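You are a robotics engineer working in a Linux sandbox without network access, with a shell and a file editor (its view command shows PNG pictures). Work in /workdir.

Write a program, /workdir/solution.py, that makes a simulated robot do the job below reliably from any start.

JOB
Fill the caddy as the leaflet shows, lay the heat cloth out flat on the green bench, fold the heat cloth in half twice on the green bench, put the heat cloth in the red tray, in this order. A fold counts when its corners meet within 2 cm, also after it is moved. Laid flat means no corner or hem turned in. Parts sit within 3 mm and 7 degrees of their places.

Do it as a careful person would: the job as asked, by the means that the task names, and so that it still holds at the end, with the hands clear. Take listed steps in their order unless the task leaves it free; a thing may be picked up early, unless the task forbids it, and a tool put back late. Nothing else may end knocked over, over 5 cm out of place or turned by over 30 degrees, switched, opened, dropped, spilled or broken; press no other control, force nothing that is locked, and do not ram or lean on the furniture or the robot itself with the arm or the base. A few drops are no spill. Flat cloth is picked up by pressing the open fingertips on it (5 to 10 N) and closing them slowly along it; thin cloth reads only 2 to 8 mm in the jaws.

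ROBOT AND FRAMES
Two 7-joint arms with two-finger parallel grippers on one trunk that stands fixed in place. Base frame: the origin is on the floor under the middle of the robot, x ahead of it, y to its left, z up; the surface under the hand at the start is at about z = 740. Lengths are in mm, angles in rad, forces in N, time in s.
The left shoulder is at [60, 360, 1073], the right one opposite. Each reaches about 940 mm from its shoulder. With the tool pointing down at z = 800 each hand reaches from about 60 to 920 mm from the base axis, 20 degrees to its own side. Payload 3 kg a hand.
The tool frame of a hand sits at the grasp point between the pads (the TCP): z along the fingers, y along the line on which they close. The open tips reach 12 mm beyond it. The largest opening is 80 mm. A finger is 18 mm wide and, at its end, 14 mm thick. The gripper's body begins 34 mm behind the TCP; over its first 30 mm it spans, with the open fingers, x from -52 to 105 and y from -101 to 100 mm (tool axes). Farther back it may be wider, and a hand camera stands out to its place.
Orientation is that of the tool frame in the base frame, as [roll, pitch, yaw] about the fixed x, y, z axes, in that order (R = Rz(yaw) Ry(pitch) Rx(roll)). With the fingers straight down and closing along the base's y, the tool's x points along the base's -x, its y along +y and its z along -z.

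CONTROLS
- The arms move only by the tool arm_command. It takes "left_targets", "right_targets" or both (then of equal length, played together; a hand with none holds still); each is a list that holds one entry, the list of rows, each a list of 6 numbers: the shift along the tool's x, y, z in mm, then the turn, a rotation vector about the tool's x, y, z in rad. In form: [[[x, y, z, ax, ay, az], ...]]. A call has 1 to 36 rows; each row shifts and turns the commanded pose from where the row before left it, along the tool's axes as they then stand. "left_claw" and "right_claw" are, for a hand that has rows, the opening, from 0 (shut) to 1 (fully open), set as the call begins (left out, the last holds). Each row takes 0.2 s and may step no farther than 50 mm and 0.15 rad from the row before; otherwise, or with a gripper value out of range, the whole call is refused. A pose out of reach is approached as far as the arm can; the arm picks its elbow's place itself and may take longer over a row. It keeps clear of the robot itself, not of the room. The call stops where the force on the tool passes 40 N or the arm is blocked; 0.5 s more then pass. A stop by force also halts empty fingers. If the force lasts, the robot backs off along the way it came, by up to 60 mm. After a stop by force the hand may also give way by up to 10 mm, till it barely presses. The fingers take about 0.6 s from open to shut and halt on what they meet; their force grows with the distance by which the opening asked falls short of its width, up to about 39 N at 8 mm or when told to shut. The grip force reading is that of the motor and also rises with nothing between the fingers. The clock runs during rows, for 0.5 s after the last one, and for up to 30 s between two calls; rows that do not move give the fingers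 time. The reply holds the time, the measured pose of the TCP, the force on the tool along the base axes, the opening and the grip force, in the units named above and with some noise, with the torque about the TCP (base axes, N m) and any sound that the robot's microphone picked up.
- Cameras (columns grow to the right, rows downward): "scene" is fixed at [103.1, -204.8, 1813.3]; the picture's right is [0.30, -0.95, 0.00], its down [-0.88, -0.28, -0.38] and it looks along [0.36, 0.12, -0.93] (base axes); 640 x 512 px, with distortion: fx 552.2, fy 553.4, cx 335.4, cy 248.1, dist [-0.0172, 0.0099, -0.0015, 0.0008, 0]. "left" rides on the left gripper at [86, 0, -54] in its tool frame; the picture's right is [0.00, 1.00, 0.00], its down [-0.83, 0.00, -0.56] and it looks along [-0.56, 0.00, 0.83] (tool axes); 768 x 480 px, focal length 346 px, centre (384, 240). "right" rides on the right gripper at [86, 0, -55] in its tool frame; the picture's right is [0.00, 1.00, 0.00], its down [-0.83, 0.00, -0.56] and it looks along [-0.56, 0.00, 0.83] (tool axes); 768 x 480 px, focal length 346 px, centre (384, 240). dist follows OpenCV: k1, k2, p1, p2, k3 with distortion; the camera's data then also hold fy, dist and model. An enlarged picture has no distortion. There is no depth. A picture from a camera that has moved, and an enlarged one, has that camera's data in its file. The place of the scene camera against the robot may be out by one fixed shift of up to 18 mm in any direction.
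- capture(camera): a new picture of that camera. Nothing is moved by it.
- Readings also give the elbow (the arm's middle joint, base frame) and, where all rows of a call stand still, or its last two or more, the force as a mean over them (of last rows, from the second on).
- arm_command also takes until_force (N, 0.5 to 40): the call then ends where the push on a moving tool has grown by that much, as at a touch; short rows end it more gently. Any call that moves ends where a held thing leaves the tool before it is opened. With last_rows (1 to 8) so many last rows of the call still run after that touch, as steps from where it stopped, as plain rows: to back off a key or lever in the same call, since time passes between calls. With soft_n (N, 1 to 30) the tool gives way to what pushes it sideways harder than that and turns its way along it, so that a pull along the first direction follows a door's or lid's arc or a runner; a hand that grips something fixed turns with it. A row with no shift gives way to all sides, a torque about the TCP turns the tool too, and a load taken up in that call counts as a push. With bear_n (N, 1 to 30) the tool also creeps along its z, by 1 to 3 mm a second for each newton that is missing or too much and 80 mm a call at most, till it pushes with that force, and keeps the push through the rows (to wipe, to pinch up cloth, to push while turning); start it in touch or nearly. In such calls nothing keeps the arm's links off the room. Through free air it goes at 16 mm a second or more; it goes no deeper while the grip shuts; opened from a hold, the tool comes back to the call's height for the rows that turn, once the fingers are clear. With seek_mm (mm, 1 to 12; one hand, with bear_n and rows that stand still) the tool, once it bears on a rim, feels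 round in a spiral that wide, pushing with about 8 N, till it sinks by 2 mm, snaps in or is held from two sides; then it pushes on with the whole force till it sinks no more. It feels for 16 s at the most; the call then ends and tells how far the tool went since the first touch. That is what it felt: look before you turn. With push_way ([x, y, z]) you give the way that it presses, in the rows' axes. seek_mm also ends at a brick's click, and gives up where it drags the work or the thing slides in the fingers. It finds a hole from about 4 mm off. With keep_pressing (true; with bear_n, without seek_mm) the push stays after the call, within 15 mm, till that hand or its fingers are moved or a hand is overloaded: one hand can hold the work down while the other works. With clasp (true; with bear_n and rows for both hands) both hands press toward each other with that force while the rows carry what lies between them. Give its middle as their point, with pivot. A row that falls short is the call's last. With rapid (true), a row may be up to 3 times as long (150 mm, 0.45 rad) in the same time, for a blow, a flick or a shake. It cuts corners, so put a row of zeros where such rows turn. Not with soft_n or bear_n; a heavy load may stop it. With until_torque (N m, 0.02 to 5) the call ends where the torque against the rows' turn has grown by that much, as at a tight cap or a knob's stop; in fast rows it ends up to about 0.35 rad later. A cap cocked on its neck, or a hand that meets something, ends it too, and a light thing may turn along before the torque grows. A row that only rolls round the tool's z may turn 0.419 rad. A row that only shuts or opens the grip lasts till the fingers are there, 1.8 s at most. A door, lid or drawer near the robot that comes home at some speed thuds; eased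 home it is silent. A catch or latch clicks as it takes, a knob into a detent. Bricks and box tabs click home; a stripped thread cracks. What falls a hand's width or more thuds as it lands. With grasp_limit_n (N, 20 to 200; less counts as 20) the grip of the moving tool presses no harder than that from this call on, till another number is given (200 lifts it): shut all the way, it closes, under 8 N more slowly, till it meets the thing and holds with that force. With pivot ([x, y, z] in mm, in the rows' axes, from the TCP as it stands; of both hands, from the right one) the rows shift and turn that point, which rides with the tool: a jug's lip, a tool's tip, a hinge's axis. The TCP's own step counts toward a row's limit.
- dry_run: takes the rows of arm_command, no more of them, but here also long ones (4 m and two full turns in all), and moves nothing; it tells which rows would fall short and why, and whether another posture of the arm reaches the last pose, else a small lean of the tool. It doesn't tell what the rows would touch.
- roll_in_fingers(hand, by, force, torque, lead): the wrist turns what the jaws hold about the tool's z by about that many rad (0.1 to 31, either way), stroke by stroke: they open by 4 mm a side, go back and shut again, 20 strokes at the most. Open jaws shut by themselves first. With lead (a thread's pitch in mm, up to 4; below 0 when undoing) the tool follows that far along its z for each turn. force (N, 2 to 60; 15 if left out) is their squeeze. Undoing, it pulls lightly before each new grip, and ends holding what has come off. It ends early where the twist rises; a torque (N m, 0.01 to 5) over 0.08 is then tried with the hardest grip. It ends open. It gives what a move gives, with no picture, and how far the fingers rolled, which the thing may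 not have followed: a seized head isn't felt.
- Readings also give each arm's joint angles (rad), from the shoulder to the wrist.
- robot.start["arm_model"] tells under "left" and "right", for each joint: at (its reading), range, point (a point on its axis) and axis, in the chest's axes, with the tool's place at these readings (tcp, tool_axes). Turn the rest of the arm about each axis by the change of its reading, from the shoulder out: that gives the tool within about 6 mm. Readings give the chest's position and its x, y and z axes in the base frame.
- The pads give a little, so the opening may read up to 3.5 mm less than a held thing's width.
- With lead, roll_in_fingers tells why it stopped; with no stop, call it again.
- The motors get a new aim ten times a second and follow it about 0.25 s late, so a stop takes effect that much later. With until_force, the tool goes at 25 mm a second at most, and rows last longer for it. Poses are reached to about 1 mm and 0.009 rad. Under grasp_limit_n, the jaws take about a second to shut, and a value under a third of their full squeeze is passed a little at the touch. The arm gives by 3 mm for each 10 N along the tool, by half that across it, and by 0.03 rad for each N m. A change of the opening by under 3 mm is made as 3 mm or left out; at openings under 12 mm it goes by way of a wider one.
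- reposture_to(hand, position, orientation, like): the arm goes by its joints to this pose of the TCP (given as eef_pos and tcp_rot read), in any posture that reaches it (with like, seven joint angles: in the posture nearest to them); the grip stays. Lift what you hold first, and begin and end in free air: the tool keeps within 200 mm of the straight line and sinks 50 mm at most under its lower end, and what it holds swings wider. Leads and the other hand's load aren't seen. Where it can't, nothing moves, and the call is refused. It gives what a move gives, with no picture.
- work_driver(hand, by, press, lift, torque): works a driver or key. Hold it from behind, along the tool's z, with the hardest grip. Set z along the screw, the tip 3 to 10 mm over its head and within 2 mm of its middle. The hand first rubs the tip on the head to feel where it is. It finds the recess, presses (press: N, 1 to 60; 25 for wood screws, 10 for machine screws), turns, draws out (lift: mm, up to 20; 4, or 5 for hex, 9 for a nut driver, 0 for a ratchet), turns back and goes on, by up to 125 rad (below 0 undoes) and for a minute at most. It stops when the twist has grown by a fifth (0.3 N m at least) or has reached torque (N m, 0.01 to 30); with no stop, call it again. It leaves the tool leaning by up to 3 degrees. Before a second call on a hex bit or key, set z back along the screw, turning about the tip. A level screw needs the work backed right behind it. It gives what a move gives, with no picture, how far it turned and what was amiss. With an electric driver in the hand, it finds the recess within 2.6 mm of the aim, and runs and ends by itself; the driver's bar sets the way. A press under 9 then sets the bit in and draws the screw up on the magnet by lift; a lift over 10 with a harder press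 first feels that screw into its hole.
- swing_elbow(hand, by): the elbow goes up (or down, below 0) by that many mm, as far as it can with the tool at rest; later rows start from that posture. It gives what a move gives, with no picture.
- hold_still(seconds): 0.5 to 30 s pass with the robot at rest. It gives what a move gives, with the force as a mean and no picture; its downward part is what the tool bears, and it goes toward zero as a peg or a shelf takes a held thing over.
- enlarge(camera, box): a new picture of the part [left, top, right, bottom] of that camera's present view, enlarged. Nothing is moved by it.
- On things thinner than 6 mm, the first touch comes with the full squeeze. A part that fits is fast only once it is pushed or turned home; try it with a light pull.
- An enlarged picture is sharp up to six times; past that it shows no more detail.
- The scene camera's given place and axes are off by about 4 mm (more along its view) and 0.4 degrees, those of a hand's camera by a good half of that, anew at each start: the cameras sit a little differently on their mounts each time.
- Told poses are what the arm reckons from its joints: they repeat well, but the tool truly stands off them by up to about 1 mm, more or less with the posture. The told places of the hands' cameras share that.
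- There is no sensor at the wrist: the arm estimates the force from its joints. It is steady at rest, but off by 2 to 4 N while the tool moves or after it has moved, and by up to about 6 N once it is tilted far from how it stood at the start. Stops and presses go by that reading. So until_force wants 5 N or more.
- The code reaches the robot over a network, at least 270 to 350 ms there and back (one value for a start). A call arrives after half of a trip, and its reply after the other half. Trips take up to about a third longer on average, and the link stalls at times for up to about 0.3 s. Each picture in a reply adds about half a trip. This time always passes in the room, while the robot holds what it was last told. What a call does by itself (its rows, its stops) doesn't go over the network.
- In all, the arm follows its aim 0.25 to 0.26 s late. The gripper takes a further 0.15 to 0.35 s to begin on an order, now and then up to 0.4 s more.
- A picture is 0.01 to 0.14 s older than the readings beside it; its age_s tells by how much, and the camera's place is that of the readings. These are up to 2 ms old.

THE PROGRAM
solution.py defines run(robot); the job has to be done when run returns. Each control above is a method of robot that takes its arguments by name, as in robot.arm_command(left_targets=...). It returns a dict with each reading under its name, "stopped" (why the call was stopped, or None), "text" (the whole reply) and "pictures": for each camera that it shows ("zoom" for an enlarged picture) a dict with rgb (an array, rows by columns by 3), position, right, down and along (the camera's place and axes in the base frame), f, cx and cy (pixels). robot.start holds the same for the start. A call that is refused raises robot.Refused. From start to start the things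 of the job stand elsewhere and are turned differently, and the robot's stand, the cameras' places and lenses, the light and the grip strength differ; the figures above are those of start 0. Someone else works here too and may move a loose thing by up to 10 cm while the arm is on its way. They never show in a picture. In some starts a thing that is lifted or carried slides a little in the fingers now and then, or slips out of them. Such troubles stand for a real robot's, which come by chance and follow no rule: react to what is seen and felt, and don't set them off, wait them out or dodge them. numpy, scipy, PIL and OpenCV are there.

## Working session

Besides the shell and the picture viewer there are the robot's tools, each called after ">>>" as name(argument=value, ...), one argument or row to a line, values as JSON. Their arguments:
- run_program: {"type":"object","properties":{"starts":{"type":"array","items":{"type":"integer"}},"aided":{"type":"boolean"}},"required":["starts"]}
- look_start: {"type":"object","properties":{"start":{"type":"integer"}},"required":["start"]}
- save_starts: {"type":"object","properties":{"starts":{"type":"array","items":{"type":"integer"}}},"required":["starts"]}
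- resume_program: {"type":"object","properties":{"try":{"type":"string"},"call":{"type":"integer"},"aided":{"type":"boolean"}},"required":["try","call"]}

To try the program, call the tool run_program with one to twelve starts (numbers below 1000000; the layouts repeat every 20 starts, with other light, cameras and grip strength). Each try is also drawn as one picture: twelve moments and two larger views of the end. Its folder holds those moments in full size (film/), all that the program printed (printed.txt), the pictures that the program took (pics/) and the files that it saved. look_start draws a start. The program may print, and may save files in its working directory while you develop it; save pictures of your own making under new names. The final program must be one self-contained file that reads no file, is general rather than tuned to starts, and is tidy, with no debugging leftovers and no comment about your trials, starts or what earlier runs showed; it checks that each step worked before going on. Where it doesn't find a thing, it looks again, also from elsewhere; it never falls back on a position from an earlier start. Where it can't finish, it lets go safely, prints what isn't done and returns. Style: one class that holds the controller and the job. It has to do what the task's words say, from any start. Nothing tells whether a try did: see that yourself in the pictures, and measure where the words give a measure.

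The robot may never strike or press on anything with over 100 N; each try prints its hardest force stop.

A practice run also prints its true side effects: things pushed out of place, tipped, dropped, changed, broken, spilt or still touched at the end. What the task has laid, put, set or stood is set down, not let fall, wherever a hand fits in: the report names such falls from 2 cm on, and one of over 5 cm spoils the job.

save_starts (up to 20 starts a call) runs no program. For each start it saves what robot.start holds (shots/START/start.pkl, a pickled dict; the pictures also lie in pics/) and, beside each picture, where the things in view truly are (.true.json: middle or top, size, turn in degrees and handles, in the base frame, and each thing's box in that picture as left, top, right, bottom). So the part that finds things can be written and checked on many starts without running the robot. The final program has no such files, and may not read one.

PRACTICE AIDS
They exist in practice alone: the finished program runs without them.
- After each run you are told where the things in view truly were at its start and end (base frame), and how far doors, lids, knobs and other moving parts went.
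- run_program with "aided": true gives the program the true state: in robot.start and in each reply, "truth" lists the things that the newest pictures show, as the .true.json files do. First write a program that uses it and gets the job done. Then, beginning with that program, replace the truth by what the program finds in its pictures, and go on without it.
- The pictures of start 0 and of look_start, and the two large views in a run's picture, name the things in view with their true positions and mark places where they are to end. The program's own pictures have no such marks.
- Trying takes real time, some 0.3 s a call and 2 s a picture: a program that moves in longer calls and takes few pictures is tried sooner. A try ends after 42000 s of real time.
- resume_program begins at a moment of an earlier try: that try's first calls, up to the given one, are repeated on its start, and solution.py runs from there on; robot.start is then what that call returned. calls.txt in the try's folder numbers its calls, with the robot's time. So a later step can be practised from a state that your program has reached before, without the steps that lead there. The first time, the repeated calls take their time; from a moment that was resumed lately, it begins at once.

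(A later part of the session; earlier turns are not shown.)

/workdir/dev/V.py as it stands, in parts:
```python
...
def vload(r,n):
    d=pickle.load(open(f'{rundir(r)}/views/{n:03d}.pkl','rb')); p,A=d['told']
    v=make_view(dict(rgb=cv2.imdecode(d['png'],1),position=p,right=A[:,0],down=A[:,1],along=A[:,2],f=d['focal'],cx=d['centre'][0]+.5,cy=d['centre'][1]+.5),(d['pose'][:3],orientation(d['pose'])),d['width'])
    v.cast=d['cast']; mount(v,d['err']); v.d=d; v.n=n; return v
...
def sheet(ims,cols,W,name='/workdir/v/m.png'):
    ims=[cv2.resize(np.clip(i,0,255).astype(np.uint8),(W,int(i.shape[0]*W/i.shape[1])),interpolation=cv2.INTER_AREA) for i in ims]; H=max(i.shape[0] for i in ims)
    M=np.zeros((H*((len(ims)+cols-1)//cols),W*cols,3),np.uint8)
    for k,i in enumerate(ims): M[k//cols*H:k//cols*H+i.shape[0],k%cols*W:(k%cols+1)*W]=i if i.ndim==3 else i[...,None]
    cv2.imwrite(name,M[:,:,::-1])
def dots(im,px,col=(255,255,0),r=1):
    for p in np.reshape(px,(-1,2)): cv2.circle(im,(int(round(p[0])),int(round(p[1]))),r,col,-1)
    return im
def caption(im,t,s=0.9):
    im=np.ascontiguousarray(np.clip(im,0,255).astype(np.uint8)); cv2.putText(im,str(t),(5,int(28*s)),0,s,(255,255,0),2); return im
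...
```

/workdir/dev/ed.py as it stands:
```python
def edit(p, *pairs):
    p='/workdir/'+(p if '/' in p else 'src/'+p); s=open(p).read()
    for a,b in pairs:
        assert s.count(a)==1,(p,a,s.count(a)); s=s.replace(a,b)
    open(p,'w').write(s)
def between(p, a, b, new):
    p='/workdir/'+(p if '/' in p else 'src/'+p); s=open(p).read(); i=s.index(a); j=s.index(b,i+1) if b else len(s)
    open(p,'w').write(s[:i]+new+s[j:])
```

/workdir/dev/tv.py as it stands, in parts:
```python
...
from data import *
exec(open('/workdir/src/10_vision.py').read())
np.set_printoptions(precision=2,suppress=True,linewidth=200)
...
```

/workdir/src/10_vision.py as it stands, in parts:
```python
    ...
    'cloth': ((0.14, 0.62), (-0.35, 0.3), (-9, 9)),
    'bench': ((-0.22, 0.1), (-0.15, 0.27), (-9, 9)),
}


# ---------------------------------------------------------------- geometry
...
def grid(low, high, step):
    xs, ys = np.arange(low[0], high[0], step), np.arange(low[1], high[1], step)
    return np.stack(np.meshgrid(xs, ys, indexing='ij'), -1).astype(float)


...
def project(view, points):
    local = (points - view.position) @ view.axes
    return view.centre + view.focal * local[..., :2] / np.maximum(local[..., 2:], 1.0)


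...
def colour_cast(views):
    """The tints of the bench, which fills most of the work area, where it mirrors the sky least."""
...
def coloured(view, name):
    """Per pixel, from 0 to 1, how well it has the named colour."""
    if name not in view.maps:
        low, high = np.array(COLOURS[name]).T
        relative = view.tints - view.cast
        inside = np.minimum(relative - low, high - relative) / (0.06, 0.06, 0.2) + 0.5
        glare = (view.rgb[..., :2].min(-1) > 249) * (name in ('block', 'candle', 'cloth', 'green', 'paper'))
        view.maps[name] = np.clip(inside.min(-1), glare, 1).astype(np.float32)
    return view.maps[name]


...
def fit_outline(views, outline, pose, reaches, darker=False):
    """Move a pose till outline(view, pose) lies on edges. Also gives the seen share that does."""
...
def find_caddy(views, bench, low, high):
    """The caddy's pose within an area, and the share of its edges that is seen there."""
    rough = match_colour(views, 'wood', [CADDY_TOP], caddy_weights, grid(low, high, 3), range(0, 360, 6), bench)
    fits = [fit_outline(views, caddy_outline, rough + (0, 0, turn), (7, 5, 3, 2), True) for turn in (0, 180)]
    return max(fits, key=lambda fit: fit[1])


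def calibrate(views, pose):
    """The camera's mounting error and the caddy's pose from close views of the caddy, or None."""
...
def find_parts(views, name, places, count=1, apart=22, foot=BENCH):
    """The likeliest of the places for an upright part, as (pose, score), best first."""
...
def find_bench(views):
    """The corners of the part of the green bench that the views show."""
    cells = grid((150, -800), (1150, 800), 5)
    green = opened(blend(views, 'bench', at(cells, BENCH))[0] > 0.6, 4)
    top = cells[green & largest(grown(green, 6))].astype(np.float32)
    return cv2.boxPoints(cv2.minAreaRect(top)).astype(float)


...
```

```bash
cd /workdir && python dev/tsurvey.py 089_start137; python - <<'E'
import sys; sys.path.insert(0,'dev')
from V import *
V=[vload('089_start137',n) for n in range(7,11)]; print(calibrate(V,V[0].d['known']['caddy']))
V=[vload('133_start254',n) for n in range(28,34)]; cells = grid((330, -200), (900, 600), 2.5).reshape(-1, 2); print(find_parts(V,'green',cells,2))
E
cat src/30_cloth_vision.py
```

```text
089_start137 DOTS black 0.53/0.33[340  22]
candle true [0.81 0.81 0.81] false [0.31 0.31 0.31]
block true [0.77 0.77 0.77] false [0.25 0.25 0.25]
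glue true [0.77 0.77 0.77] false [0.19 0.19 0.19]
red true [1. 1. 1.] false [0.34 0.34 0.34]
black true [0.53 0.53 0.53] false [0.33 0.33 0.33]
blue true [0.94 0.94 0.94] false [0. 0. 0.]
green true [0.94 0.94 0.94] false [0.09 0.09 0.09]
None
[(array([487.5, -20. ,   0. ]), 0.20950228742844415), (array([465.,  10.,   0.]), 0.20829288929856193)]


# ---------------------------------------------------------------- seeing the cloth

CLOTH = 330.0
CLOTH_TOP = BENCH + 1.5


def height_map(views, cells):
    """The height of the surface over each cell, from where the grain of the views agrees best."""
    def smooth(image, width):
        return cv2.GaussianBlur(image, (0, 0), width)

    grains = []
    for view in views:
        grey = np.log(view.rgb.mean(-1) + 10)
        grain = smooth(grey, 0.8) - smooth(grey, 3.0)
        grains.append(np.dstack([grain / np.sqrt(smooth(grain ** 2, 3.0) + 1e-5), view.free]))
    levels = np.r_[np.arange(-3, 15, 1.0), np.arange(15, 70, 2.0)]
    agreement = []
    for level in levels:
        seen = [sample(view, grain, at(cells, BENCH + level)) for view, grain in zip(views, grains)]
        pairs = [(one[..., 1] * other[..., 1], one[..., 0] * other[..., 0]) for one, other in combinations(seen, 2)]
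        agreement.append(smooth(sum(free * match for free, match in pairs), 3.0)
                         / np.maximum(smooth(sum(free for free, _ in pairs), 3.0), 0.5))
    return np.float32(levels[np.argmax(agreement, 0)]), np.max(agreement, 0)


def mounting_shift(views, cells):
    """How far a camera is out sideways, from two views that it took at one place, half a turn apart."""
    points, step = at(cells, CLOTH_TOP), cells[1, 0, 0] - cells[0, 0, 0]
    first, second = (cv2.GaussianBlur(blend([view], 'bench', points)[0], (0, 0), 2) for view in views)
    free = grown(blend(views, 'bench', points)[1] > 1.99, -12)
    with suppress(cv2.error):
        warp = cv2.findTransformECC(first, second, np.eye(2, 3, dtype=np.float32), cv2.MOTION_TRANSLATION,
                                    (3, 50, 1e-5), np.uint8(free), 5)[1]
        return np.clip(warp[::-1, 2] * step @ views[0].axes[:2, :2] / 2, -9, 9)
    return np.zeros(2)


def outline_of(mask, cells, spacing=2.0):
    """The border of a mask as evenly spaced points, counterclockwise."""
    border = max(cv2.findContours(np.uint8(mask), cv2.RETR_EXTERNAL, cv2.CHAIN_APPROX_NONE)[0], key=len)[:, 0]
    points = cells[border[:, 1], border[:, 0]]
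    points = sum(np.roll(points, shift, 0) * weight for shift, weight in ((-1, 0.25), (0, 0.5), (1, 0.25)))
    if cv2.contourArea(np.float32(points), oriented=True) < 0:
        points = points[::-1]
    lengths = np.r_[0, np.cumsum(norm(np.diff(points, axis=0)))]
    return np.column_stack([np.interp(np.arange(0, lengths[-1], spacing), lengths, axis) for axis in points.T])


def find_cloth(views, cells, allowed):
    """The cloth as the views show it: its mask, heights, outline and share of its full area. Or None."""
    step = cells[1, 0, 0] - cells[0, 0, 0]
    colour, _ = blend(views, 'cloth', at(cells, CLOTH_TOP))
    mask = largest(opened(binary_fill_holes((colour > 0.6) & allowed), 2 / step))
    if mask.sum() * step ** 2 < 0.05 * CLOTH ** 2:
        return None
    heights = cv2.medianBlur(height_map(views, cells)[0], 5)
    return Record(cells=cells, mask=mask, heights=heights, outline=outline_of(mask, cells),
                  centre=cells[mask].mean(0), share=mask.sum() * step ** 2 / CLOTH ** 2)


def value_at(cloth, values, points):
    """The values of a map of the cloth's cells at points."""
    indices = (points - cloth.cells[0, 0]) / (cloth.cells[1, 0, 0] - cloth.cells[0, 0, 0])
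    return map_coordinates(np.float32(values), np.moveaxis(indices, -1, 0), order=1)


def height_near(cloth, place, radius, percentile=70):
    near = cloth.mask & (norm(cloth.cells - place) < radius)
    return float(np.percentile(cloth.heights[near], percentile)) if near.any() else 0.0


def meeting(first, second):
    """Where two lines meet, each given by a point and a direction."""
    normal = across(second[1])
    slope = first[1] @ normal
    return first[0] + first[1] * ((second[0] - first[0]) @ normal) / (slope if abs(slope) > 1e-6 else 1e-6)


def find_holds(cloth, deep=False):
    """The places of the outline at which the cloth may be taken: its tips, and where it runs straight.

    Each has the directions of its hems, ahead and back, and a worth that is highest for a true corner.
    A deep hold has both fingers on the cloth, and so takes only the top layer.
    """
    outline = cloth.outline
    back, ahead = (np.roll(outline, shift, 0) - outline for shift in (11, -11))
    angles = (bearing(back.T) - bearing(ahead.T)) % 360
    tips = (angles == minimum_filter1d(angles, 21, mode='wrap')) & (angles < 125)
    straight = (np.abs(angles - 180) < 25) & (np.arange(len(outline)) % 7 == 0)
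    holds = []
    for index in np.flatnonzero(tips | straight):
        place = outline[index]
        if tips[index]:
            arms = [outline[(index + way * np.arange(4, 17)) % len(outline)] for way in (1, -1)]
            lines = [(arm.mean(0), unit(arm[-5:].mean(0) - arm[:5].mean(0))) for arm in arms]
            hems, blunt = [way for _, way in lines], norm(meeting(*lines) - place)
            bend = max(np.ptp((arm - point) @ across(way)) for arm, (point, way) in zip(arms, lines))
            worth = (np.interp(angles[index], (45, 75, 103, 125), (0.4, 1, 1, 0.4))
                     * np.interp(bend, (2, 8), (1, 0.6)) * np.interp(blunt, (3, 9), (1, 0.6)))
            place = meeting(*lines) if blunt < 4 else place
        else:
            hems = unit(ahead[index] - back[index]) * [[1], [-1]]
            worth = np.interp(abs(angles[index] - 180), (8, 25), (0.6, 0.45))
        holds.append(Record(place=place, hems=hems, worth=worth, angle=angles[index], along=2.0 * index, deep=deep))
    return holds


def fit_quadrangle(outline):
    """The corners, counterclockwise, of the four-sided shape that an outline follows."""
    corners = cv2.boxPoints(cv2.minAreaRect(np.float32(outline))).astype(float)
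    if cv2.contourArea(np.float32(corners), oriented=True) < 0:
        corners = corners[::-1]
    for reach in (25, 8, 4):
        lines = []
        for start, end in zip(corners, np.roll(corners, -1, 0)):
            way, length = unit(end - start), norm(end - start)
            along, inside = (outline - start) @ way, (outline - start) @ across(way)
            near = (along > 20) & (along < length - 20) & (np.abs(inside) < reach)
            slope, offset = np.polyfit(along[near], inside[near], 1) if near.sum() > 20 else (0, 0)
            lines.append((start + across(way) * offset, unit(way + across(way) * slope)))
        corners = np.array([meeting(lines[index - 1], lines[index]) for index in range(4)])
    return corners


def find_corners(cloth):
    """The corners of a cloth that lies four-sided: where each should be, its true tip, and the way out."""
    corners = fit_quadrangle(cloth.outline)
    sides = unit(np.roll(corners, -1, 0) - corners)
    ways = unit(np.roll(sides, 1, 0) - sides)
    return corners, cloth.outline[(cloth.outline @ ways.T).argmax(0)], ways


def find_middles(cloth):
    """The middle of each side of a cloth that lies four-sided, halfway between its tips, and the ways in."""
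    tips = find_corners(cloth)[1]
    ways = unit(np.roll(tips, -1, 0) - tips)
    middles = (np.roll(tips, -1, 0) + tips) / 2
    for middle, way in zip(middles, ways):
        along, inside = (cloth.outline - middle) @ way, (cloth.outline - middle) @ across(way)
        middle += across(way) * np.median(inside[np.argsort(np.abs(along) + np.abs(inside) / 4)[:9]])
    return middles, across(ways)


def side_toward(cloth, direction):
    """The middle of the side of the cloth that faces a direction, and the way in from there."""
    middles, ways = find_middles(cloth)
    index = (ways @ heading(direction)).argmin()
    return middles[index], ways[index]


def flaw_at(cloth, place, way, lack):
    """What is amiss at a place on the outline: how much cloth is lacking there, and how far it stands up.

    It is a tent if it also stands up well inside the hem's proper line, and a curl otherwise.
    """
    edge, behind = (height_near(cloth, place - way * depth, 6, 50) for depth in (6, max(25 - lack, 10)))
    thickness = height_near(cloth, place - way * 8, 20)
    height, tent = min(max(edge, behind), 2 * thickness + 3), behind > 8 and thickness > 6.5
    high = cloth.mask & (norm(cloth.cells - place) < 36) & (cloth.heights > 0.75 * height)
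    if tent and high.any():
        place = place + across(way) * ((cloth.cells[high].mean(0) - place) @ across(way))
    return Record(place=place, way=way, lack=lack, height=height, tent=tent, thickness=thickness)


def find_flaws(cloth):
    """Where the cloth falls short of a full square or stands up, worst first.

    Of two opposite hems that may be the cause of a lack, the one that is turned in is the thicker.
    """
    tree, (corners, tips, ways) = KDTree(cloth.outline), find_corners(cloth)
    ends = np.where(norm(tips - corners)[:, None] > 9, corners, tips)
    sides = np.roll(ends, -1, 0) - ends
    lacks = np.maximum(CLOTH - 2 - norm(sides), 0)
    shares = np.linspace(0.1, 0.9, 17)[:, None]
    flaws = []
    for index, (corner, end, side) in enumerate(zip(corners, ends, sides)):
        outward = -across(unit(side))
        hem = end + side * shares + outward * np.interp(shares, (0, 1), lacks[[index - 1, index - 3]])
        for points, way, (most, highest) in ((corner[None], ways[index], (9, 8.5)), (hem, outward, (10, 14))):
            depths, nearest = tree.query(points)
            depths *= value_at(cloth, cloth.mask, points) < 0.5
            found = [flaw_at(cloth, place, unit(point - place + 10 * way) if depth else way, depth)
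                     for point, place, depth in zip(points, cloth.outline[nearest], depths)]
            sizes = np.array([max(flaw.lack / most, flaw.height / highest) for flaw in found])
            weights = np.cumsum(sizes ** 3 * (sizes > 1))
            if weights[-1]:
                flaws.append(found[np.searchsorted(weights, weights[-1] / 2)])
    flaws = [flaw for flaw in flaws if flaw.thickness > 4.5 or not any(
        flaw.way @ other.way < -0.95 and other.thickness >= flaw.thickness + 2 for other in flaws)]
    return sorted(flaws, key=lambda flaw: -max(flaw.lack, flaw.height) * min(flaw.thickness + 1, 8))


def side_lengths(corners):
    return norm(np.roll(corners, -1, 0) - corners)


def is_flat(cloth):
    """Whether the cloth is a full square, with straight hems and sharp corners."""
    corners, tips, _ = find_corners(cloth)
    hems = np.linspace(corners, np.roll(corners, -1, 0), 40)
    return (side_lengths(corners).min() > CLOTH - 9 and side_lengths(tips).min() > CLOTH - 13
            and KDTree(cloth.outline).query(hems)[0].max() < 8)


def is_folded(cloth, length, crease, slack=0.0):
    """Whether the cloth is a neat rectangle of half its width and a length, with its loose corners together.

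    These lie opposite the direction of the crease. A layer that is shifted widens the outline or blunts them.
    """
    corners, tips, _ = find_corners(cloth)
    excess = np.sort(side_lengths(corners)) - np.repeat((CLOTH / 2, length), 2)
    loose = (corners - cloth.centre) @ heading(crease) < -55
    return max(-5 - excess.min(), excess.max() - 11.5, *norm(tips - corners) - np.where(loose, 10, 40)) < slack
```

```bash
cd /workdir && cat src/35_cloth_plans.py
```

```text
# ---------------------------------------------------------------- planning for the cloth
# A pinch has a place, an opening, and the direction along which it raises a ridge of cloth.

FINGERTIP = np.array([0.0, 0.0, 12.0])
HANG = 1120.0   # height from which the cloth hangs free
INSET = 15.0    # how far from a side of the cloth the fingers take it
STAND = 160.0   # x of the front of the robot's own stand


def hem_pinch(cloth, hold, side):
    """The pinch that takes a hold by its hem ahead (side 1) or back (-1). It is worth more on flat cloth.

    One fingertip stands on the bench, and the other draws the hem up against it.
    """
    hem = hold.hems[int(side < 0)]
    inward = across(hem) * side
    place = hold.place + hem * (hold.angle < 125) * (INSET + max(90 - hold.angle, 0) / 3)
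    edge = (cloth.outline - place) @ np.transpose([hem, inward])
    place = place + inward * (15 + 22 * hold.deep + edge[(np.abs(edge) < (11, 6)).all(1), 1].min(initial=0))
    under = place + grid((-7, -7), (8, 30), 7).reshape(-1, 2) @ [hem, inward]
    heights = np.where(value_at(cloth, cloth.mask, under) > 0.5, value_at(cloth, cloth.heights, under), 25)
    return Record(place=place, along=bearing(hem), opening=39, roll=0.0 if hold.deep else 2.0 * side, kind='corner' if hold.angle < 125 else 'hem',
                  worth=hold.worth * np.interp(np.percentile(heights, 70), (5, 12, 25), (1, 0.7, 0.3)))


def hand_points(pose):
    """Points on the bulky parts of a hand."""
    body = [(x, y, -z) for x in (-27, 27) for y in range(-100, 101, 25) for z in (35, 100)]
    rest = [(x, 0, -z) for x in (-52, 106) for z in (48, 100)] + [(*point, -180) for point in ring(58, 12)[0]]
    return pose[:3] + orientation(pose).apply(body + rest)


def hands_apart(rows):
    """Whether the hands keep clear of each other in each row of their poses."""
    return all(clearance(one, 80, hand_points(other))[0] > 18 for row in rows for one, other in combinations(row, 2))


def bench_poses(hand, place, yaw, roll, opening, points, liked=0.0):
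    """The poses with the fingertips on the bench that are in reach and clear, with their costs.

    The best, with room and near the pitch that is liked, come first.
    """
    poses = np.array([
        pose_with(FINGERTIP, at(place, BENCH + np.abs(np.sin(np.radians([pitch, roll]))) @ (9, opening / 2 + 12)),
                  tool_pose(place, 0, yaw, pitch, roll)) for pitch in (0, -8, 8, -16, 16, -24, 24, 32)])
    poses = poses[np.maximum(strain(hand, poses), strain(hand, raised(poses, 900))) < 0]
    rooms = clearance(poses, opening, points[norm(points[:, :2] - place) < 300], closing=True) if len(poses) else []
    return sorted(((pose, 0.25 * abs(pose[4] - liked) + 0.7 * max(15 - room, 0))
                   for pose, room in zip(poses, rooms) if room > 5), key=lambda each: each[1])


def bench_pose(*arguments):
    """The best of these poses, or None, with its cost."""
    return next(iter(bench_poses(*arguments)), (None, np.inf))


def air_pose(hand, place, height, yaw, wish=(0, 0)):
    """A pose in the air, with its pitch and roll as near to a wish as the arm's reach allows."""
    leans = sorted(product(range(-40, 41, 10), repeat=2), key=lambda lean: np.hypot(*lean))
    poses = np.array([tool_pose(place, height, yaw, *np.add(wish, lean)) for lean in leans])
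    return poses[np.maximum(strain(hand, poses), 0).argmin()]


def room_along(path, opening, points):
    """How near the hand comes to any of the points on its way through the poses."""
    return clearance(np.linspace(path[:-1], path[1:], 8).reshape(-1, 6), opening, points).min()


def laying_path(hand, place, yaw, back, height, points, pitch=0.0):
    """The slanting way on which a hand lays hanging cloth down at a place, or None if it has no room."""
    for end, _ in bench_poses(hand, place, yaw, 0, 40, points, pitch):
        path = np.array([air_pose(hand, place + back * share, 765 + (height - 765) * share, yaw, end[4:])
                         for share in (1, 0.75, 0.5, 0.25)]
                        + [end + np.r_[10 * unit(back), 13, 0, 0, 0], end + (0, 0, 5, 0, 0, 0)])
        if room_along(np.vstack([path, raised(end, 900)]), 36, points) > 10:
            return path
    return None


def facing(station):
    """The poses of hands that face each other at a station: (x, y, height, direction, distance).

    When they are close together, their wrists lean apart.
    """
    x, y, height, angle, span = station
    lean = (np.interp(span, (170, 260), (-12, 0)), 0)
    return {hand: air_pose(hand, (x, y) - heading(angle + yaw) * span / 2, height, angle + yaw, lean)
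            for hand, yaw in OUTWARD.items()}


def station_of(poses):
    left, right = poses['left'], poses['right']
    return np.r_[(left + right)[:3] / 2, wrap(bearing(left - right) - 90), norm((left - right)[:2])]


def swinging_paths(poses, stations):
    """The ways of both hands from their poses through stations. They come to face each other by the first."""
    stations = np.vstack([station_of(poses), stations])
    paths = {hand: [pose] for hand, pose in poses.items()}
    for index, (start, end) in enumerate(zip(stations, stations[1:])):
        count = int(max(norm(end[:3] - start[:3]) / 90, abs(end[3] - start[3]) / 15)) + 1
        for share in np.arange(1, count + 1) / count:
            for hand, pose in facing(start + (end - start) * share).items():
                if index == 0:
                    pose[3:] += (1 - share) * (poses[hand] - facing(start)[hand])[3:]
                paths[hand].append(pose)
    return {hand: np.array(path) for hand, path in paths.items()}


def lifting_paths(poses, square):
    """The ways on which one or both hands lift the cloth from their pinches, till it hangs over the work square."""
    poses = {hand: raised(pose, max(pose[2], 860)) for hand, pose in poses.items()}
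    if len(poses) == 1:
        return {hand: np.array([pose, air_pose(hand, (pose[:2] + square[:2]) / 2, 1100, pose[3]),
                                air_pose(hand, square[:2], 1200, square[2])]) for hand, pose in poses.items()}
    *middle, _, angle, span = station_of(poses)
    span = min(span, max(span - 20, 150))
    return swinging_paths(poses, [(*(middle + square[:2]) / 2, 1050, angle, span), (*square[:2], HANG, square[2], span)])


def pinch_plans(pinches, points):
    """Ways to make one or two pinches, best first: the pose of each hand, its pinch, and a cost."""
    plans = []
    for hands in (['left', 'right'], ['right', 'left']):
        held = dict(zip(hands, pinches))
        if len(held) == 2 and unit(held['left'].place - held['right'].place)[1] < -0.1:
            continue
        options = []
        for hand, pinch in held.items():
            other = held.get(OTHER[hand])
            line = bearing(other.place - pinch.place) if other else pinch.along
            natural = OUTWARD[hand] + wrap(line - OUTWARD[hand]) + wrap(pinch.along - line)
            options.append([
                [(pose, cost + 0.08 * abs(turn) * bool(other) + 4 * (wrap(line - OUTWARD[hand] + 20) / 90) ** 2)
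                 for pose, cost in bench_poses(hand, pinch.place, natural + turn, pinch.roll * (-1 if turn else 1),
                                               pinch.opening, points)] for turn in (0, -180, 180)])
        for leans in product(*options):
            for choice in sorted(product(*leans), key=lambda choice: sum(cost for _, cost in choice)):
                poses, costs = zip(*choice)
                if len(poses) == 1 or clearance(poses[0], 80, hand_points(poses[1]))[0] > 20:
                    plans.append(Record(poses=dict(zip(hands, poses)), pinches=held, cost=sum(costs)))
                    break
    return sorted(plans, key=lambda plan: plan.cost)


def spreading_plans(cloth, holds, square, points):
    """Ways to take the cloth by two holds that seem to be on one hem, or else by one hold, best first."""
    firsts, seconds = ([(hold, hem_pinch(cloth, hold, side)) for hold in holds] for side in (1, -1))
    choices = [(pinch.worth - 1, [pinch]) for _, pinch in firsts + seconds]
    for (first, one), (second, other) in product(firsts, seconds):
        hem, span = (second.along - first.along) % (2.0 * len(cloth.outline)), norm(second.place - first.place)
        if hem < CLOTH + 50 and norm(other.place - one.place) > 135:
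            choices.append((one.worth + other.worth + np.interp(hem / span, (1.3, 1.8), (0.8, 0))
                            + np.interp(span, (150, 230, 305, 318, 342, 360), (0, 0.2, 0.25, 0.45, 0.45, -0.4)), [one, other]))
    choices.sort(key=lambda choice: -choice[0])
    for first in range(0, len(choices), 8):
        plans = [(plan.cost - 70 * worth, plan) for worth, pinches in choices[first:first + 8]
                 for plan in pinch_plans(pinches, points)[:3]]
        for _, plan in sorted(plans, key=lambda each: each[0])[:6]:
            yield Record(**vars(plan), paths=lifting_paths(plan.poses, square))


def pat(ahead, rise):
    """Stations (ahead, rise) at which shut fingertips come down gently to a rise and stay there a while."""
    return [(ahead, rise + more) for more in (2, 1, 0, 0, 0)]


def track(place, way, stations):
    """The points, with their heights over the bench, of stations (ahead, rise) from a place on."""
    return np.array([np.r_[place + way * ahead, rise] for ahead, rise in stations])


def stroking(flaw):
    """The track of shut fingertips that opens what is turned in on top: a light stroke that lingers on its crease."""
    creases = [spot for spot in (-24, -15, -6, 3, 12) if min(flaw.lack, 20) - 30 < spot < flaw.lack - 3]
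    pats = [station for spot in creases for station in pat(spot, 1.4) + [(spot, 3.4)]]
    return track(flaw.place, flaw.way, [(-flaw.lack - 30, 3.4)] + pats + [(flaw.lack + 14, 3.4)])


def pressing(flaw):
    """The track of shut fingertips that draws out a tent or a pleat, which would roll under if stroked.

    The ridge of a tent is first pressed inward and down.
    """
    if flaw.lack >= 20:
        return track(flaw.place, flaw.way, [(-20, 12)] + pat(-20, 0.5) + [(min(flaw.lack, 40) - 18, 0.5)])
    ridge, height = min(1.2 * flaw.lack - 18, 0), max(flaw.height, 8)
    return track(flaw.place, flaw.way, [(ridge, height + 6), (ridge - 1, height), (0.3 * ridge - 12, 0.55 * height)]
                 + pat(-17, 0.7) + [(flaw.lack * share - 17, 0.9) for share in (0.25, 0.5, 0.75, 1, 1, 1)])


def rubbing_plans(cloth, spots, way, points):
    """Ways to lead shut fingertips along a track, best first. Where it can, the other hand pins the cloth."""
    inside = cloth.cells[grown(cloth.mask, -20)]
    pins = [(inside[norm(inside - spots[0, :2] + turned(way, turn) * distance).argmin()], abs(turn) / 5)
            for turn, distance in product((0, -35, 35), (170, 230))]
    plans = []
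    for pin, cost in pins + [(None, 100)]:
        tips = [Record(place=spot, along=bearing(way * side), opening=0, roll=0.0, kind='rub')
                for spot, side in ((spots[-1, :2], -1), (pin, 1)) if spot is not None]
        for plan in pinch_plans(tips, points)[:3]:
            plan.hand, *others = plan.poses
            plan.track = plan.poses[plan.hand] + np.pad(spots - at(spots[-1], 0), ((0, 0), (0, 3)))
            start = plan.poses[plan.hand] = plan.track[0] + (0, 0, 1.2, 0, 0, 0)
            plan.cost += cost
            if clearance(start, 0, points)[0] > 5 and all(
                    clearance(start, 0, hand_points(plan.poses[other]))[0] > 20 for other in others):
                plans.append(plan)
    return sorted(plans, key=lambda plan: plan.cost)


def halving_paths(poses, place):
    """Each hand's way to lift the cloth, lay it at a pose, and press the new crease forward and flat.

    The way down is shallow at first, so that the hems trail, and then drags the layers no more.
    """
    stations = [(-240, 196), (-240, 171), (-82, 110), (-38, 60), (-7, 20), (0, 7),
                (2, 26), (4, 18), (11, 13), (16, 8), (19, 2), (19, 2), (19, 2), (19, 9)]
    left, right = poses['left'], poses['right']
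    middle, turn = (left + right)[:2] / 2, wrap(place[2] + 90 - bearing(left - right), 180)
    return {hand: np.array([pose + (0, 0, 196, 0, 0, 0)] + [
        np.r_[placed((65 + ahead, 0), place) + turned(pose[:2] - middle, turn), pose[2:] + (rise, turn, 0, 0)]
        for ahead, rise in stations]) for hand, pose in poses.items()}


def ridge_pinch(middle, inward):
    """The pinch that raises a ridge square to a hem."""
    return Record(place=middle + inward * INSET, along=bearing(inward), kind='fold', opening=45, roll=0.0)


def halving_plans(middles, room_at, points):
    """Ways to pinch both ends of a middle line of the flat cloth and lay it folded at a place, best first."""
    area = np.vstack([ring(1.0, 40, square=True)[0], (0, 0)]) * (CLOTH / 4 + 45, CLOTH / 2) - (45, 0)
    plans = [plan for ends in (middles[::2], middles[1::2])
             for plan in pinch_plans([ridge_pinch(end, unit(other - end)) for end, other in (ends, ends[::-1])], points)]
    for plan in sorted(plans, key=lambda plan: plan.cost):
        facing_angle = bearing(plan.poses['left'] - plan.poses['right']) - 90
        angles = facing_angle + np.add.outer((0, -20, 20, -45, 45, -70, 70, 90), (0, 180)).ravel()
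        ways = ((place, halving_paths(plan.poses, place)) for place in resting_places(room_at, area, angles, (500, -70)))
        free = ((place, paths) for place, paths in ways if all(
            strain(hand, path).max() < 0 and room_along(path[2:7], 40, points) > 10 for hand, path in paths.items()))
        for place, paths in islice(free, 4):
            turn = wrap(place[2] - facing_angle, 180)
            yield Record(**vars(plan), place=place, paths=paths, turn=turn, below=place[2] - turn)


def drawing_tracks(front, tray, room_at):
    """Tracks (x, y, rise, turn) that draw a hanging cloth up over the bench's front edge, best first.

    Where the gap between bench and stand is narrow, they sway on the way down, so that no layer stays on an edge.
    They go on across the bench, and turn right till the cloth that trails behind points at the tray.
    """
    start, skew, radius, tracks = max(front - 60, (front + STAND) / 2), -55, 183, []
    sways = np.resize([30, -30], 12) * (front - STAND < 100)
    descent = [(0, 265), *zip(sways, range(225, 60, -14)), (0, 31), (15, 16)]
    for (beside, turn), run in product(((400, 70), (370, 70), (345, 65), (330, 60), (315, 55), (300, 50)), (325, 295, 265)):
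        lane, turns = tray[1] + beside, np.linspace(0, -turn, 8)
        arc = (front + run, lane) + radius * across(heading(skew + turns) - heading(skew))
        track = np.vstack([[(start + ahead, lane, rise, 0) for ahead, rise in descent],
                           np.column_stack([arc, 16 + 0 * turns, turns]), np.r_[arc[-1] + heading(-turn) * 12, 12, -turn]])
        room = room_at(grid((front + 40, lane), (front + 260, lane + 125), 20)).min()
        tracks.append((max(10 - room, 0) - 0.05 * beside - 0.5 * turn - 0.3 * run, track))
    return sorted(tracks, key=lambda each: each[0])


def quartering_plans(middle, inward, tracks, lean, points):
    """Ways to take a halved cloth by the middle of its crease and lead it along one of the tracks, best first.

    The hand begins with a lean away from the cloth, and turns by 45 degrees as it rises. So the cloth hangs flat,
    folded again, with all its corners lowest. Drawn over an edge, its layers stay taut and do not shift on each other.
    At last the hand turns back, which bends the held end of the new crease up into a fin.
    """
    bends = [(0, 11.4, 0.25), (0, 10.4, 0.5), (0, 9.4, 0.75), (0, 8.4, 1), (-3, 7.4, 1)]
    spot, plans = middle + inward * 17, []
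    for hand, side, turns in product(SHOULDERS, (1, -1), (-360, 0, 360)):
        pinch = pose_with(FINGERTIP, at(spot, BENCH + 3.4), tool_pose(spot, 0, bearing(inward * side) + turns, -lean * side))
        lift = pinch + [np.r_[inward * 30, 120, 0, 10 * side, 0], np.r_[inward * 140, 265, 0, 45 * side, 0]]
        if strain(hand, np.vstack([pinch, raised(pinch, 900), lift])).max() > 0 or clearance(pinch, 42, points)[0] < 8:
            continue
        for (cost, track), yaw in product(tracks, (-270, -90, 90, 270)):
            end, angle, twist = track[-1, :2], track[-1, 3], 45 * side * np.sin(np.radians(yaw))
            lay = [pose_with(FINGERTIP, at(place, BENCH + rise), tool_pose(place, 0, yaw + turn, (45 - lean) * side))
                   for *place, rise, turn in track]
            bend = [pose_with(FINGERTIP, at(end + heading(angle + twist) * ahead, BENCH + rise),
                              lay[-1] + np.r_[0, 0, 0, twist, -45 * side, 0] * share) for ahead, rise, share in bends]
            slack = -strain(hand, np.vstack([pinch, lift, lay, bend])).max()
            if slack > 0 and room_along(np.array(lay + bend[1::3]), 30, points) > 10:
                plans.append(Record(poses={hand: pinch}, paths={hand: np.vstack([lift, lay, bend])}, twist=twist,
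                                    pinches={hand: Record(place=spot, along=bearing(inward), opening=42)},
                                    place=np.r_[end - heading(angle) * 88, angle],
                                    cost=cost + abs(yaw - pinch[3]) / 20 - min(slack, 60) / 2))
    return sorted(plans, key=lambda plan: plan.cost)


def stowing_path(grip, angle, tray):
    """The way on which a hand draws the folded cloth, whose diagonal has an angle, square into the tray.

    The cloth trails like a cart, and the hand turns with it. It never hangs, so its layers stay together.
    """
    knots = np.repeat(grip[:2] + grid((-240, -240), (241, 241), 20).reshape(-1, 2), 4, 0)
    corners = tray[2] + np.resize([-135, -45, 45, 135], len(knots))
    shares = np.linspace(0, 1, 21)[:, None, None]
    points = (1 - shares) ** 2 * grip[:2] + 2 * shares * (1 - shares) * knots + shares ** 2 * (tray[:2] + heading(corners) * 80)
    steps, turns, skews = np.diff(points, axis=0), [0 * corners], []
    for step in steps:
        skews.append(wrap(bearing(step.T) - angle - turns[-1]))
        turns.append(turns[-1] + np.degrees(np.sin(np.radians(skews[-1])) * norm(step) / 150))
    rises = np.minimum(3 + norm(points - grip[:2]), 60)
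    paths = grip + np.dstack([points - grip[:2], rises, turns, 0 * points])
    costs = (np.abs(wrap(angle + turns[-1] - corners)) + 0.15 * np.abs(skews).max(0) + 0.02 * norm(steps).sum(0)
             + np.maximum(strain('right', paths.reshape(-1, 6)), 0).reshape(rises.shape).max(0))
    path = paths[1:, costs.argmin()]
    return np.vstack([path, path[-1] + np.r_[heading(corners[costs.argmin()]) * 22, -54, 0, 0, 0]])


def stowing_plans(foot, outward, angle, tray):
    """Ways for the right hand to take the folded cloth by a fin, and to draw it into the tray, best first."""
    plans = []
    for turn in range(-450, 451, 180):
        grip = tool_pose(foot, BENCH + 17.5, bearing(outward) + turn)
        start, path = grip + np.r_[outward * 12, -1.5, 0, 0, 0], stowing_path(grip, angle, tray)
        if clearance(start, 36, tray_points(tray))[0] > 2:
            plans.append(Record(poses={'right': start}, paths={'right': path}, grip=grip,
                                pinches={'right': Record(place=foot, along=bearing(outward) + 90, opening=36)},
                                cost=strain('right', path).max() + 0.3 * np.abs(path[:, 3] - 45).max()))
    return sorted(plans, key=lambda plan: plan.cost)[:2]


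def resting_places(room_at, area, angles, wish):
    """Poses near a wish at which the points of an area have room, best first; early angles are liked better."""
    centres = grid((310, -330), (800, 200), 20).reshape(-1, 2)
    found = []
    for rank, angle in enumerate(angles):
        room = room_at(centres[:, None] + turned(area, angle)).min(1)
        costs = 0.1 * norm(centres - wish) + 2 * rank + np.interp(room, (-200, 15, 35, 70), (700, 40, 8, 0))
        found += [(cost, np.append(centre, angle)) for cost, centre in zip(costs, centres)]
    return [pose for _, pose in sorted(found, key=lambda each: each[0])[:250]]


def work_square(room_at, points):
    """The pose at which the spread cloth has most room while both hands reach its corners."""
    centres = grid((330, -330), (800, 200), 10).reshape(-1, 2)
    area = np.vstack([ring(1.0, 56, square=True)[0], grid((-1, -1), (1.1, 1.1), 0.4).reshape(-1, 2)]) * CLOTH / 2
    spots = {hand: np.array([(-1, y), (1, y)]) * (CLOTH / 2 - INSET) for hand, y in (('left', 1), ('right', -1))}
    found = []
    for angle in range(-30, 31, 5):
        room = room_at(centres[:, None] + turned(area, angle)).min(1)
        cost = 0.2 * abs(angle) + np.interp(room, (-200, 15, 35, 70), (700, 25, 5, 0))
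        for hand, corners in spots.items():
            level = norm(centres[:, None] + turned(corners, angle) - SHOULDERS[hand][:2])
            cost += 0.15 * np.maximum(level.max(1) - 680, 0) + 0.15 * np.maximum(350 - level.min(1), 0)
        found += [(cost[index], np.append(centres[index], angle)) for index in np.argsort(cost)[:40]]

    def full_cost(candidate):
        cost, pose = candidate
        return cost + sum(min(bench_pose(hand, place, OUTWARD[hand] + pose[2], 0, 40, points)[1], 40)
                          for hand, corners in spots.items() for place in placed(corners, pose))

    return min(sorted(found, key=lambda candidate: candidate[0])[:200], key=full_cost)[1]
```

```bash
cd /workdir && python - <<'E'
import sys; sys.path.insert(0,'dev')
from V import *
V=[vload('089_start137',n) for n in range(7,11)]; print(V[0].d['known']['caddy'],[(t['centre'],t['yaw']) for t in V[0].d['truth'] if 'caddy' in t['name']])
for v in V: print(fit_outline([v],caddy_outline,V[0].d['known']['caddy'],(8,5,3,2),True))
W=[vload('133_start254',n) for n in range(28,34)]
for v in W: dots(v.rgb,project(v,np.array([450,140,740.])),(255,0,0),3)
sheet([caption(v.rgb,f'{v.n}') for v in V+W[:2]],3,440)
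E
```

```text
[515.87 135.08 534.93] [([512.0, 123.0, 757.0], 175.0)]
(array([516.88, 137.28, 535.02]), 0.1695501730103806)
(array([516.6 , 134.17, 536.38]), 0.1386331636521174)
(array([514.62, 129.63, 534.41]), 0.23684210526315788)
(array([511.55, 134.32, 535.22]), 0.14236937403000519)
```

View /workdir/v/m.png

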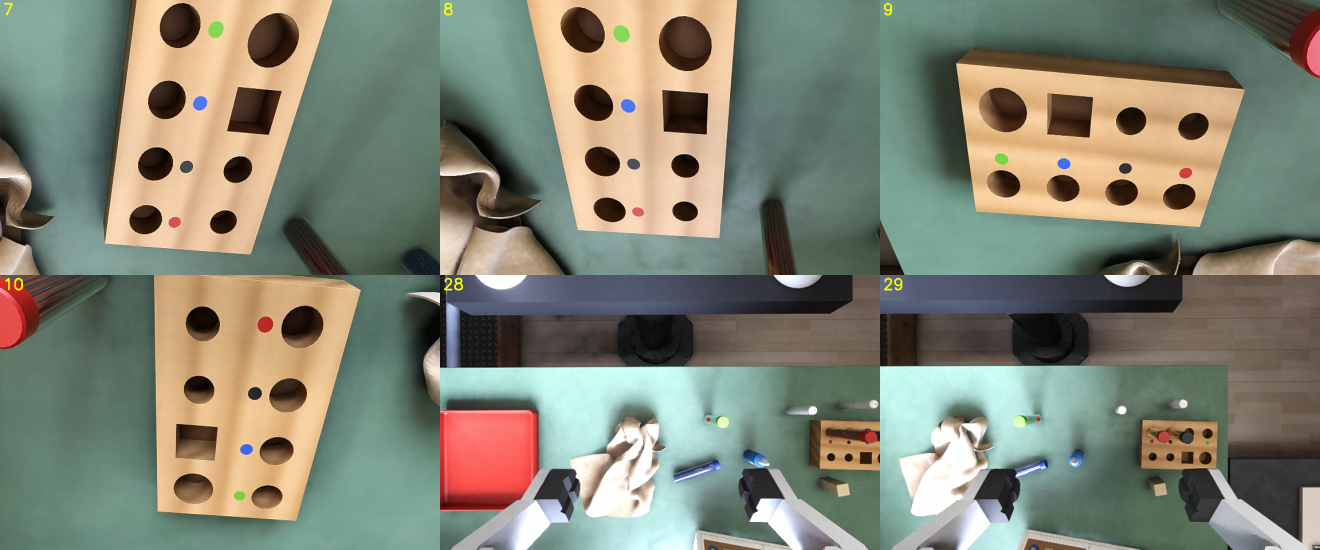

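```bash
cd /workdir && python - <<'E'
import sys; sys.path.insert(0,'dev')
from ed import *
edit('10_vision.py',("""        glare = (view.rgb[..., :2].min(-1) > 249) * (name in ('block', 'candle', 'cloth', 'green', 'paper'))
""","""        red, green, blue = np.moveaxis(view.rgb, -1, 0)
        glare = (green > 249) & (red >= blue if name == 'green' else (red > 249) & (name in PALE))
"""),
("""    'bench': ((-0.22, 0.1), (-0.15, 0.27), (-9, 9)),
}
""","""    'bench': ((-0.22, 0.1), (-0.15, 0.27), (-9, 9)),
}
PALE = ('block', 'candle', 'cloth', 'paper')  # these turn white in strong light
"""),
("""    fits = [fit_outline(views, caddy_outline, rough + (0, 0, turn), (7, 5, 3, 2), True) for turn in (0, 180)]
""","""    fits = [fit_outline(views, caddy_outline, rough + offset, (7, 5, 3, 2), True)
            for offset in product((0, -10, 10), (0, -10, 10), (0, 180))]
"""))
E
python - <<'E'
import sys,time; sys.path.insert(0,'dev')
from V import *
V=[vload('089_start137',n) for n in range(1,7)]; c=colour_cast(V)
for v in V: v.cast=c
t=time.time(); print(find_caddy(V,find_bench(V),(220,-250),(900,720)),time.time()-t)
V=[vload('133_start254',n) for n in range(28,34)]; cells = grid((330, -200), (900, 600), 2.5).reshape(-1, 2); print(find_parts(V,'green',cells,2))
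E
for r in 132 133 123; do python dev/tsurvey.py $r; done; dev/S2.sh 133 | cut -c1-900
```

```text
(array([514.83, 123.2 , 534.97]), 0.8071182825678662) 1.625777006149292
[(array([450., 140.,   0.]), 0.9218852966446598), (array([487.5, -22.5,   0. ]), 0.18269543177828362)]
132_start222 candl 0.66/0.45
132_start223 candl 0.50/0.40[310 157]
132_start227 candl 0.84/0.47
132_start230 black 0.64/0.43
132_start233 BENCH[-5. 85.  5.] black 0.76/0.43
132_start234 candl 0.53/0.40[537 237]
candle true [0.5  0.54 0.71] false [0.36 0.45 0.47]
block true [0.61 0.62 0.73] false [0.29 0.32 0.36]
glue true [0.65 0.73 0.78] false [0.16 0.23 0.27]
red true [0.79 0.86 0.94] false [0.32 0.37 0.38]
black true [0.62 0.65 0.75] false [0.37 0.43 0.43]
blue true [0.92 0.93 0.99] false [0.   0.15 0.3 ]
green true [0.94 0.96 0.97] false [0.   0.08 0.12]
133_start240 candl 0.54/0.35[ 347 -115] black 0.74/0.46
133_start243 candl 0.48/0.36[307 155] black 0.76/0.44
133_start247 candl 0.80/0.43 black 0.72/0.44
133_start250 black 0.63/0.43
candle true [0.48 0.55 0.73] false [0.37 0.41 0.43]
block true [0.62 0.65 0.79] false [0.3  0.34 0.34]
glue true [0.68 0.69 0.76] false [0.14 0.16 0.17]
red true [0.85 0.88 0.97] false [0.32 0.37 0.37]
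black true [0.59 0.64 0.71] false [0.38 0.44 0.46]
blue true [0.88 0.94 0.99] false [0.   0.15 0.25]
green true [0.94 0.96 0.98] false [0.   0.22 0.27]
123_start202 candl 0.60/0.42[572 577] red 0.81/0.43 black 0.38/0.33[ 372 -312]
123_start203 black 0.78/0.46
123_start206 candl 0.63/0.44[322 150]
123_start207 candl 0.81/0.46 black 0.68/0.45
123_start210 BENCH[ -5. 150.   5.] black 0.70/0.47
123_start213 black 0.87/0.47
123_start215 candl 0.54/0.32 black 0.78/0.44
candle true [0.54 0.57 0.72] false [0.36 0.44 0.46]
block true [0.63 0.64 0.84] false [0.27 0.31 0.34]
glue true [0.69 0.74 0.76] false [0.15 0.18 0.21]
red true [0.81 0.85 0.97] false [0.34 0.4  0.43]
black true [0.38 0.56 0.7 ] false [0.37 0.46 0.47]
blue true [0.93 0.94 0.98] false [0.   0.   0.34]
green true [0.92 0.96 0.97] false [0.   0.24 0.29]
240 C287 |362: .4 hch hcc H+4 Q-15 hh |768: .4 hhh .4 hhh hhc .9 hcc r r H+6 !slip Q-19 hh |1423: .3 hhc .5 .5 hcc !slip UNF dev time limit
242 C248 |324: .3 hch hcc r r H+3 Q+10 Q+9 DONE860
243 C294 |370: .3 hch .8 hcc r r hcc r r .9 r r r r r !stop r r .9 hcc r r r H+12 Q-45 hc |1597: UNF dev time limit
244 C262 |337: .3 hcc hcc r r r r r hch .8 r !stop r r r r r r r H+43 !slip Q-38 hh |1442: hch UNF dev time limit
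247 C256 |332: hcc r r r hcc r r H+13 Q-45 hc |977: .4 hch .4 .4 hcc .4 hcc .4 hcc .4 hhc .5 hcc r r UNF dev time limit
250 !stop !stop !stop !stop !stop !stop !stop !stop !stop !stop !stop !stop !stop !stop !stop !stop !stop !stop !stop !stop !stop !stop !stop !stop !stop !stop !stop !stop !stop !stop !stop !stop !stop !stop !stop !stop !stop !stop !stop !stop !stop !stop !stop !stop !stop !stop !stop !stop !stop !stop !stop !stop !stop !stop !stop !stop !stop !stop !stop !stop !stop !stop !stop !stop !stop !stop !stop !stop !stop !stop !stop !stop !stop !stop !stop !stop !stop !stop !stop !stop !stop !stop !stop !stop !stop !stop !stop !stop !stop !stop !stop !stop !stop !stop !stop !stop !stop !stop !stop !stop !stop !stop !stop !stop !stop !stop !stop !stop !stop !stop !stop !stop !stop !stop !stop !stop !stop !stop !stop !stop !stop !stop !stop !stop !stop !stop !stop !stop !stop !stop !stop !stop !stop !stop !stop !stop !stop !stop !stop !stop !stop !stop !stop !stop !stop !stop !stop !stop UNF the 
252 C282 |359: .3 hcc .6 .6 hcc r r r r hcc r r r H+22 .4 Q-25 .4 hc |1188: .2 hcc !stop !stop !stop hcc .4 hcc r r UNF dev time limit
254 !slip !61N !stop !stop !stop !stop !stop !stop !stop !stop !stop !stop !stop !stop !stop !stop !stop UNF the blue part could not be put in the caddy
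256 !slip !stop !stop UNF the glue part could not be put in the caddy
257 C262 |336: .3 hch .9 hcc H+5 Q+6 Q+5 DONE740
258 C276 |354: .4 hcc r H+12 !slip Q+15 Q+14 DONE754
259 !slip C348 |424: .3 hch .9 hcc r r hcc r r r H+16 !slip Q+28 Q+22 DONE1154
```

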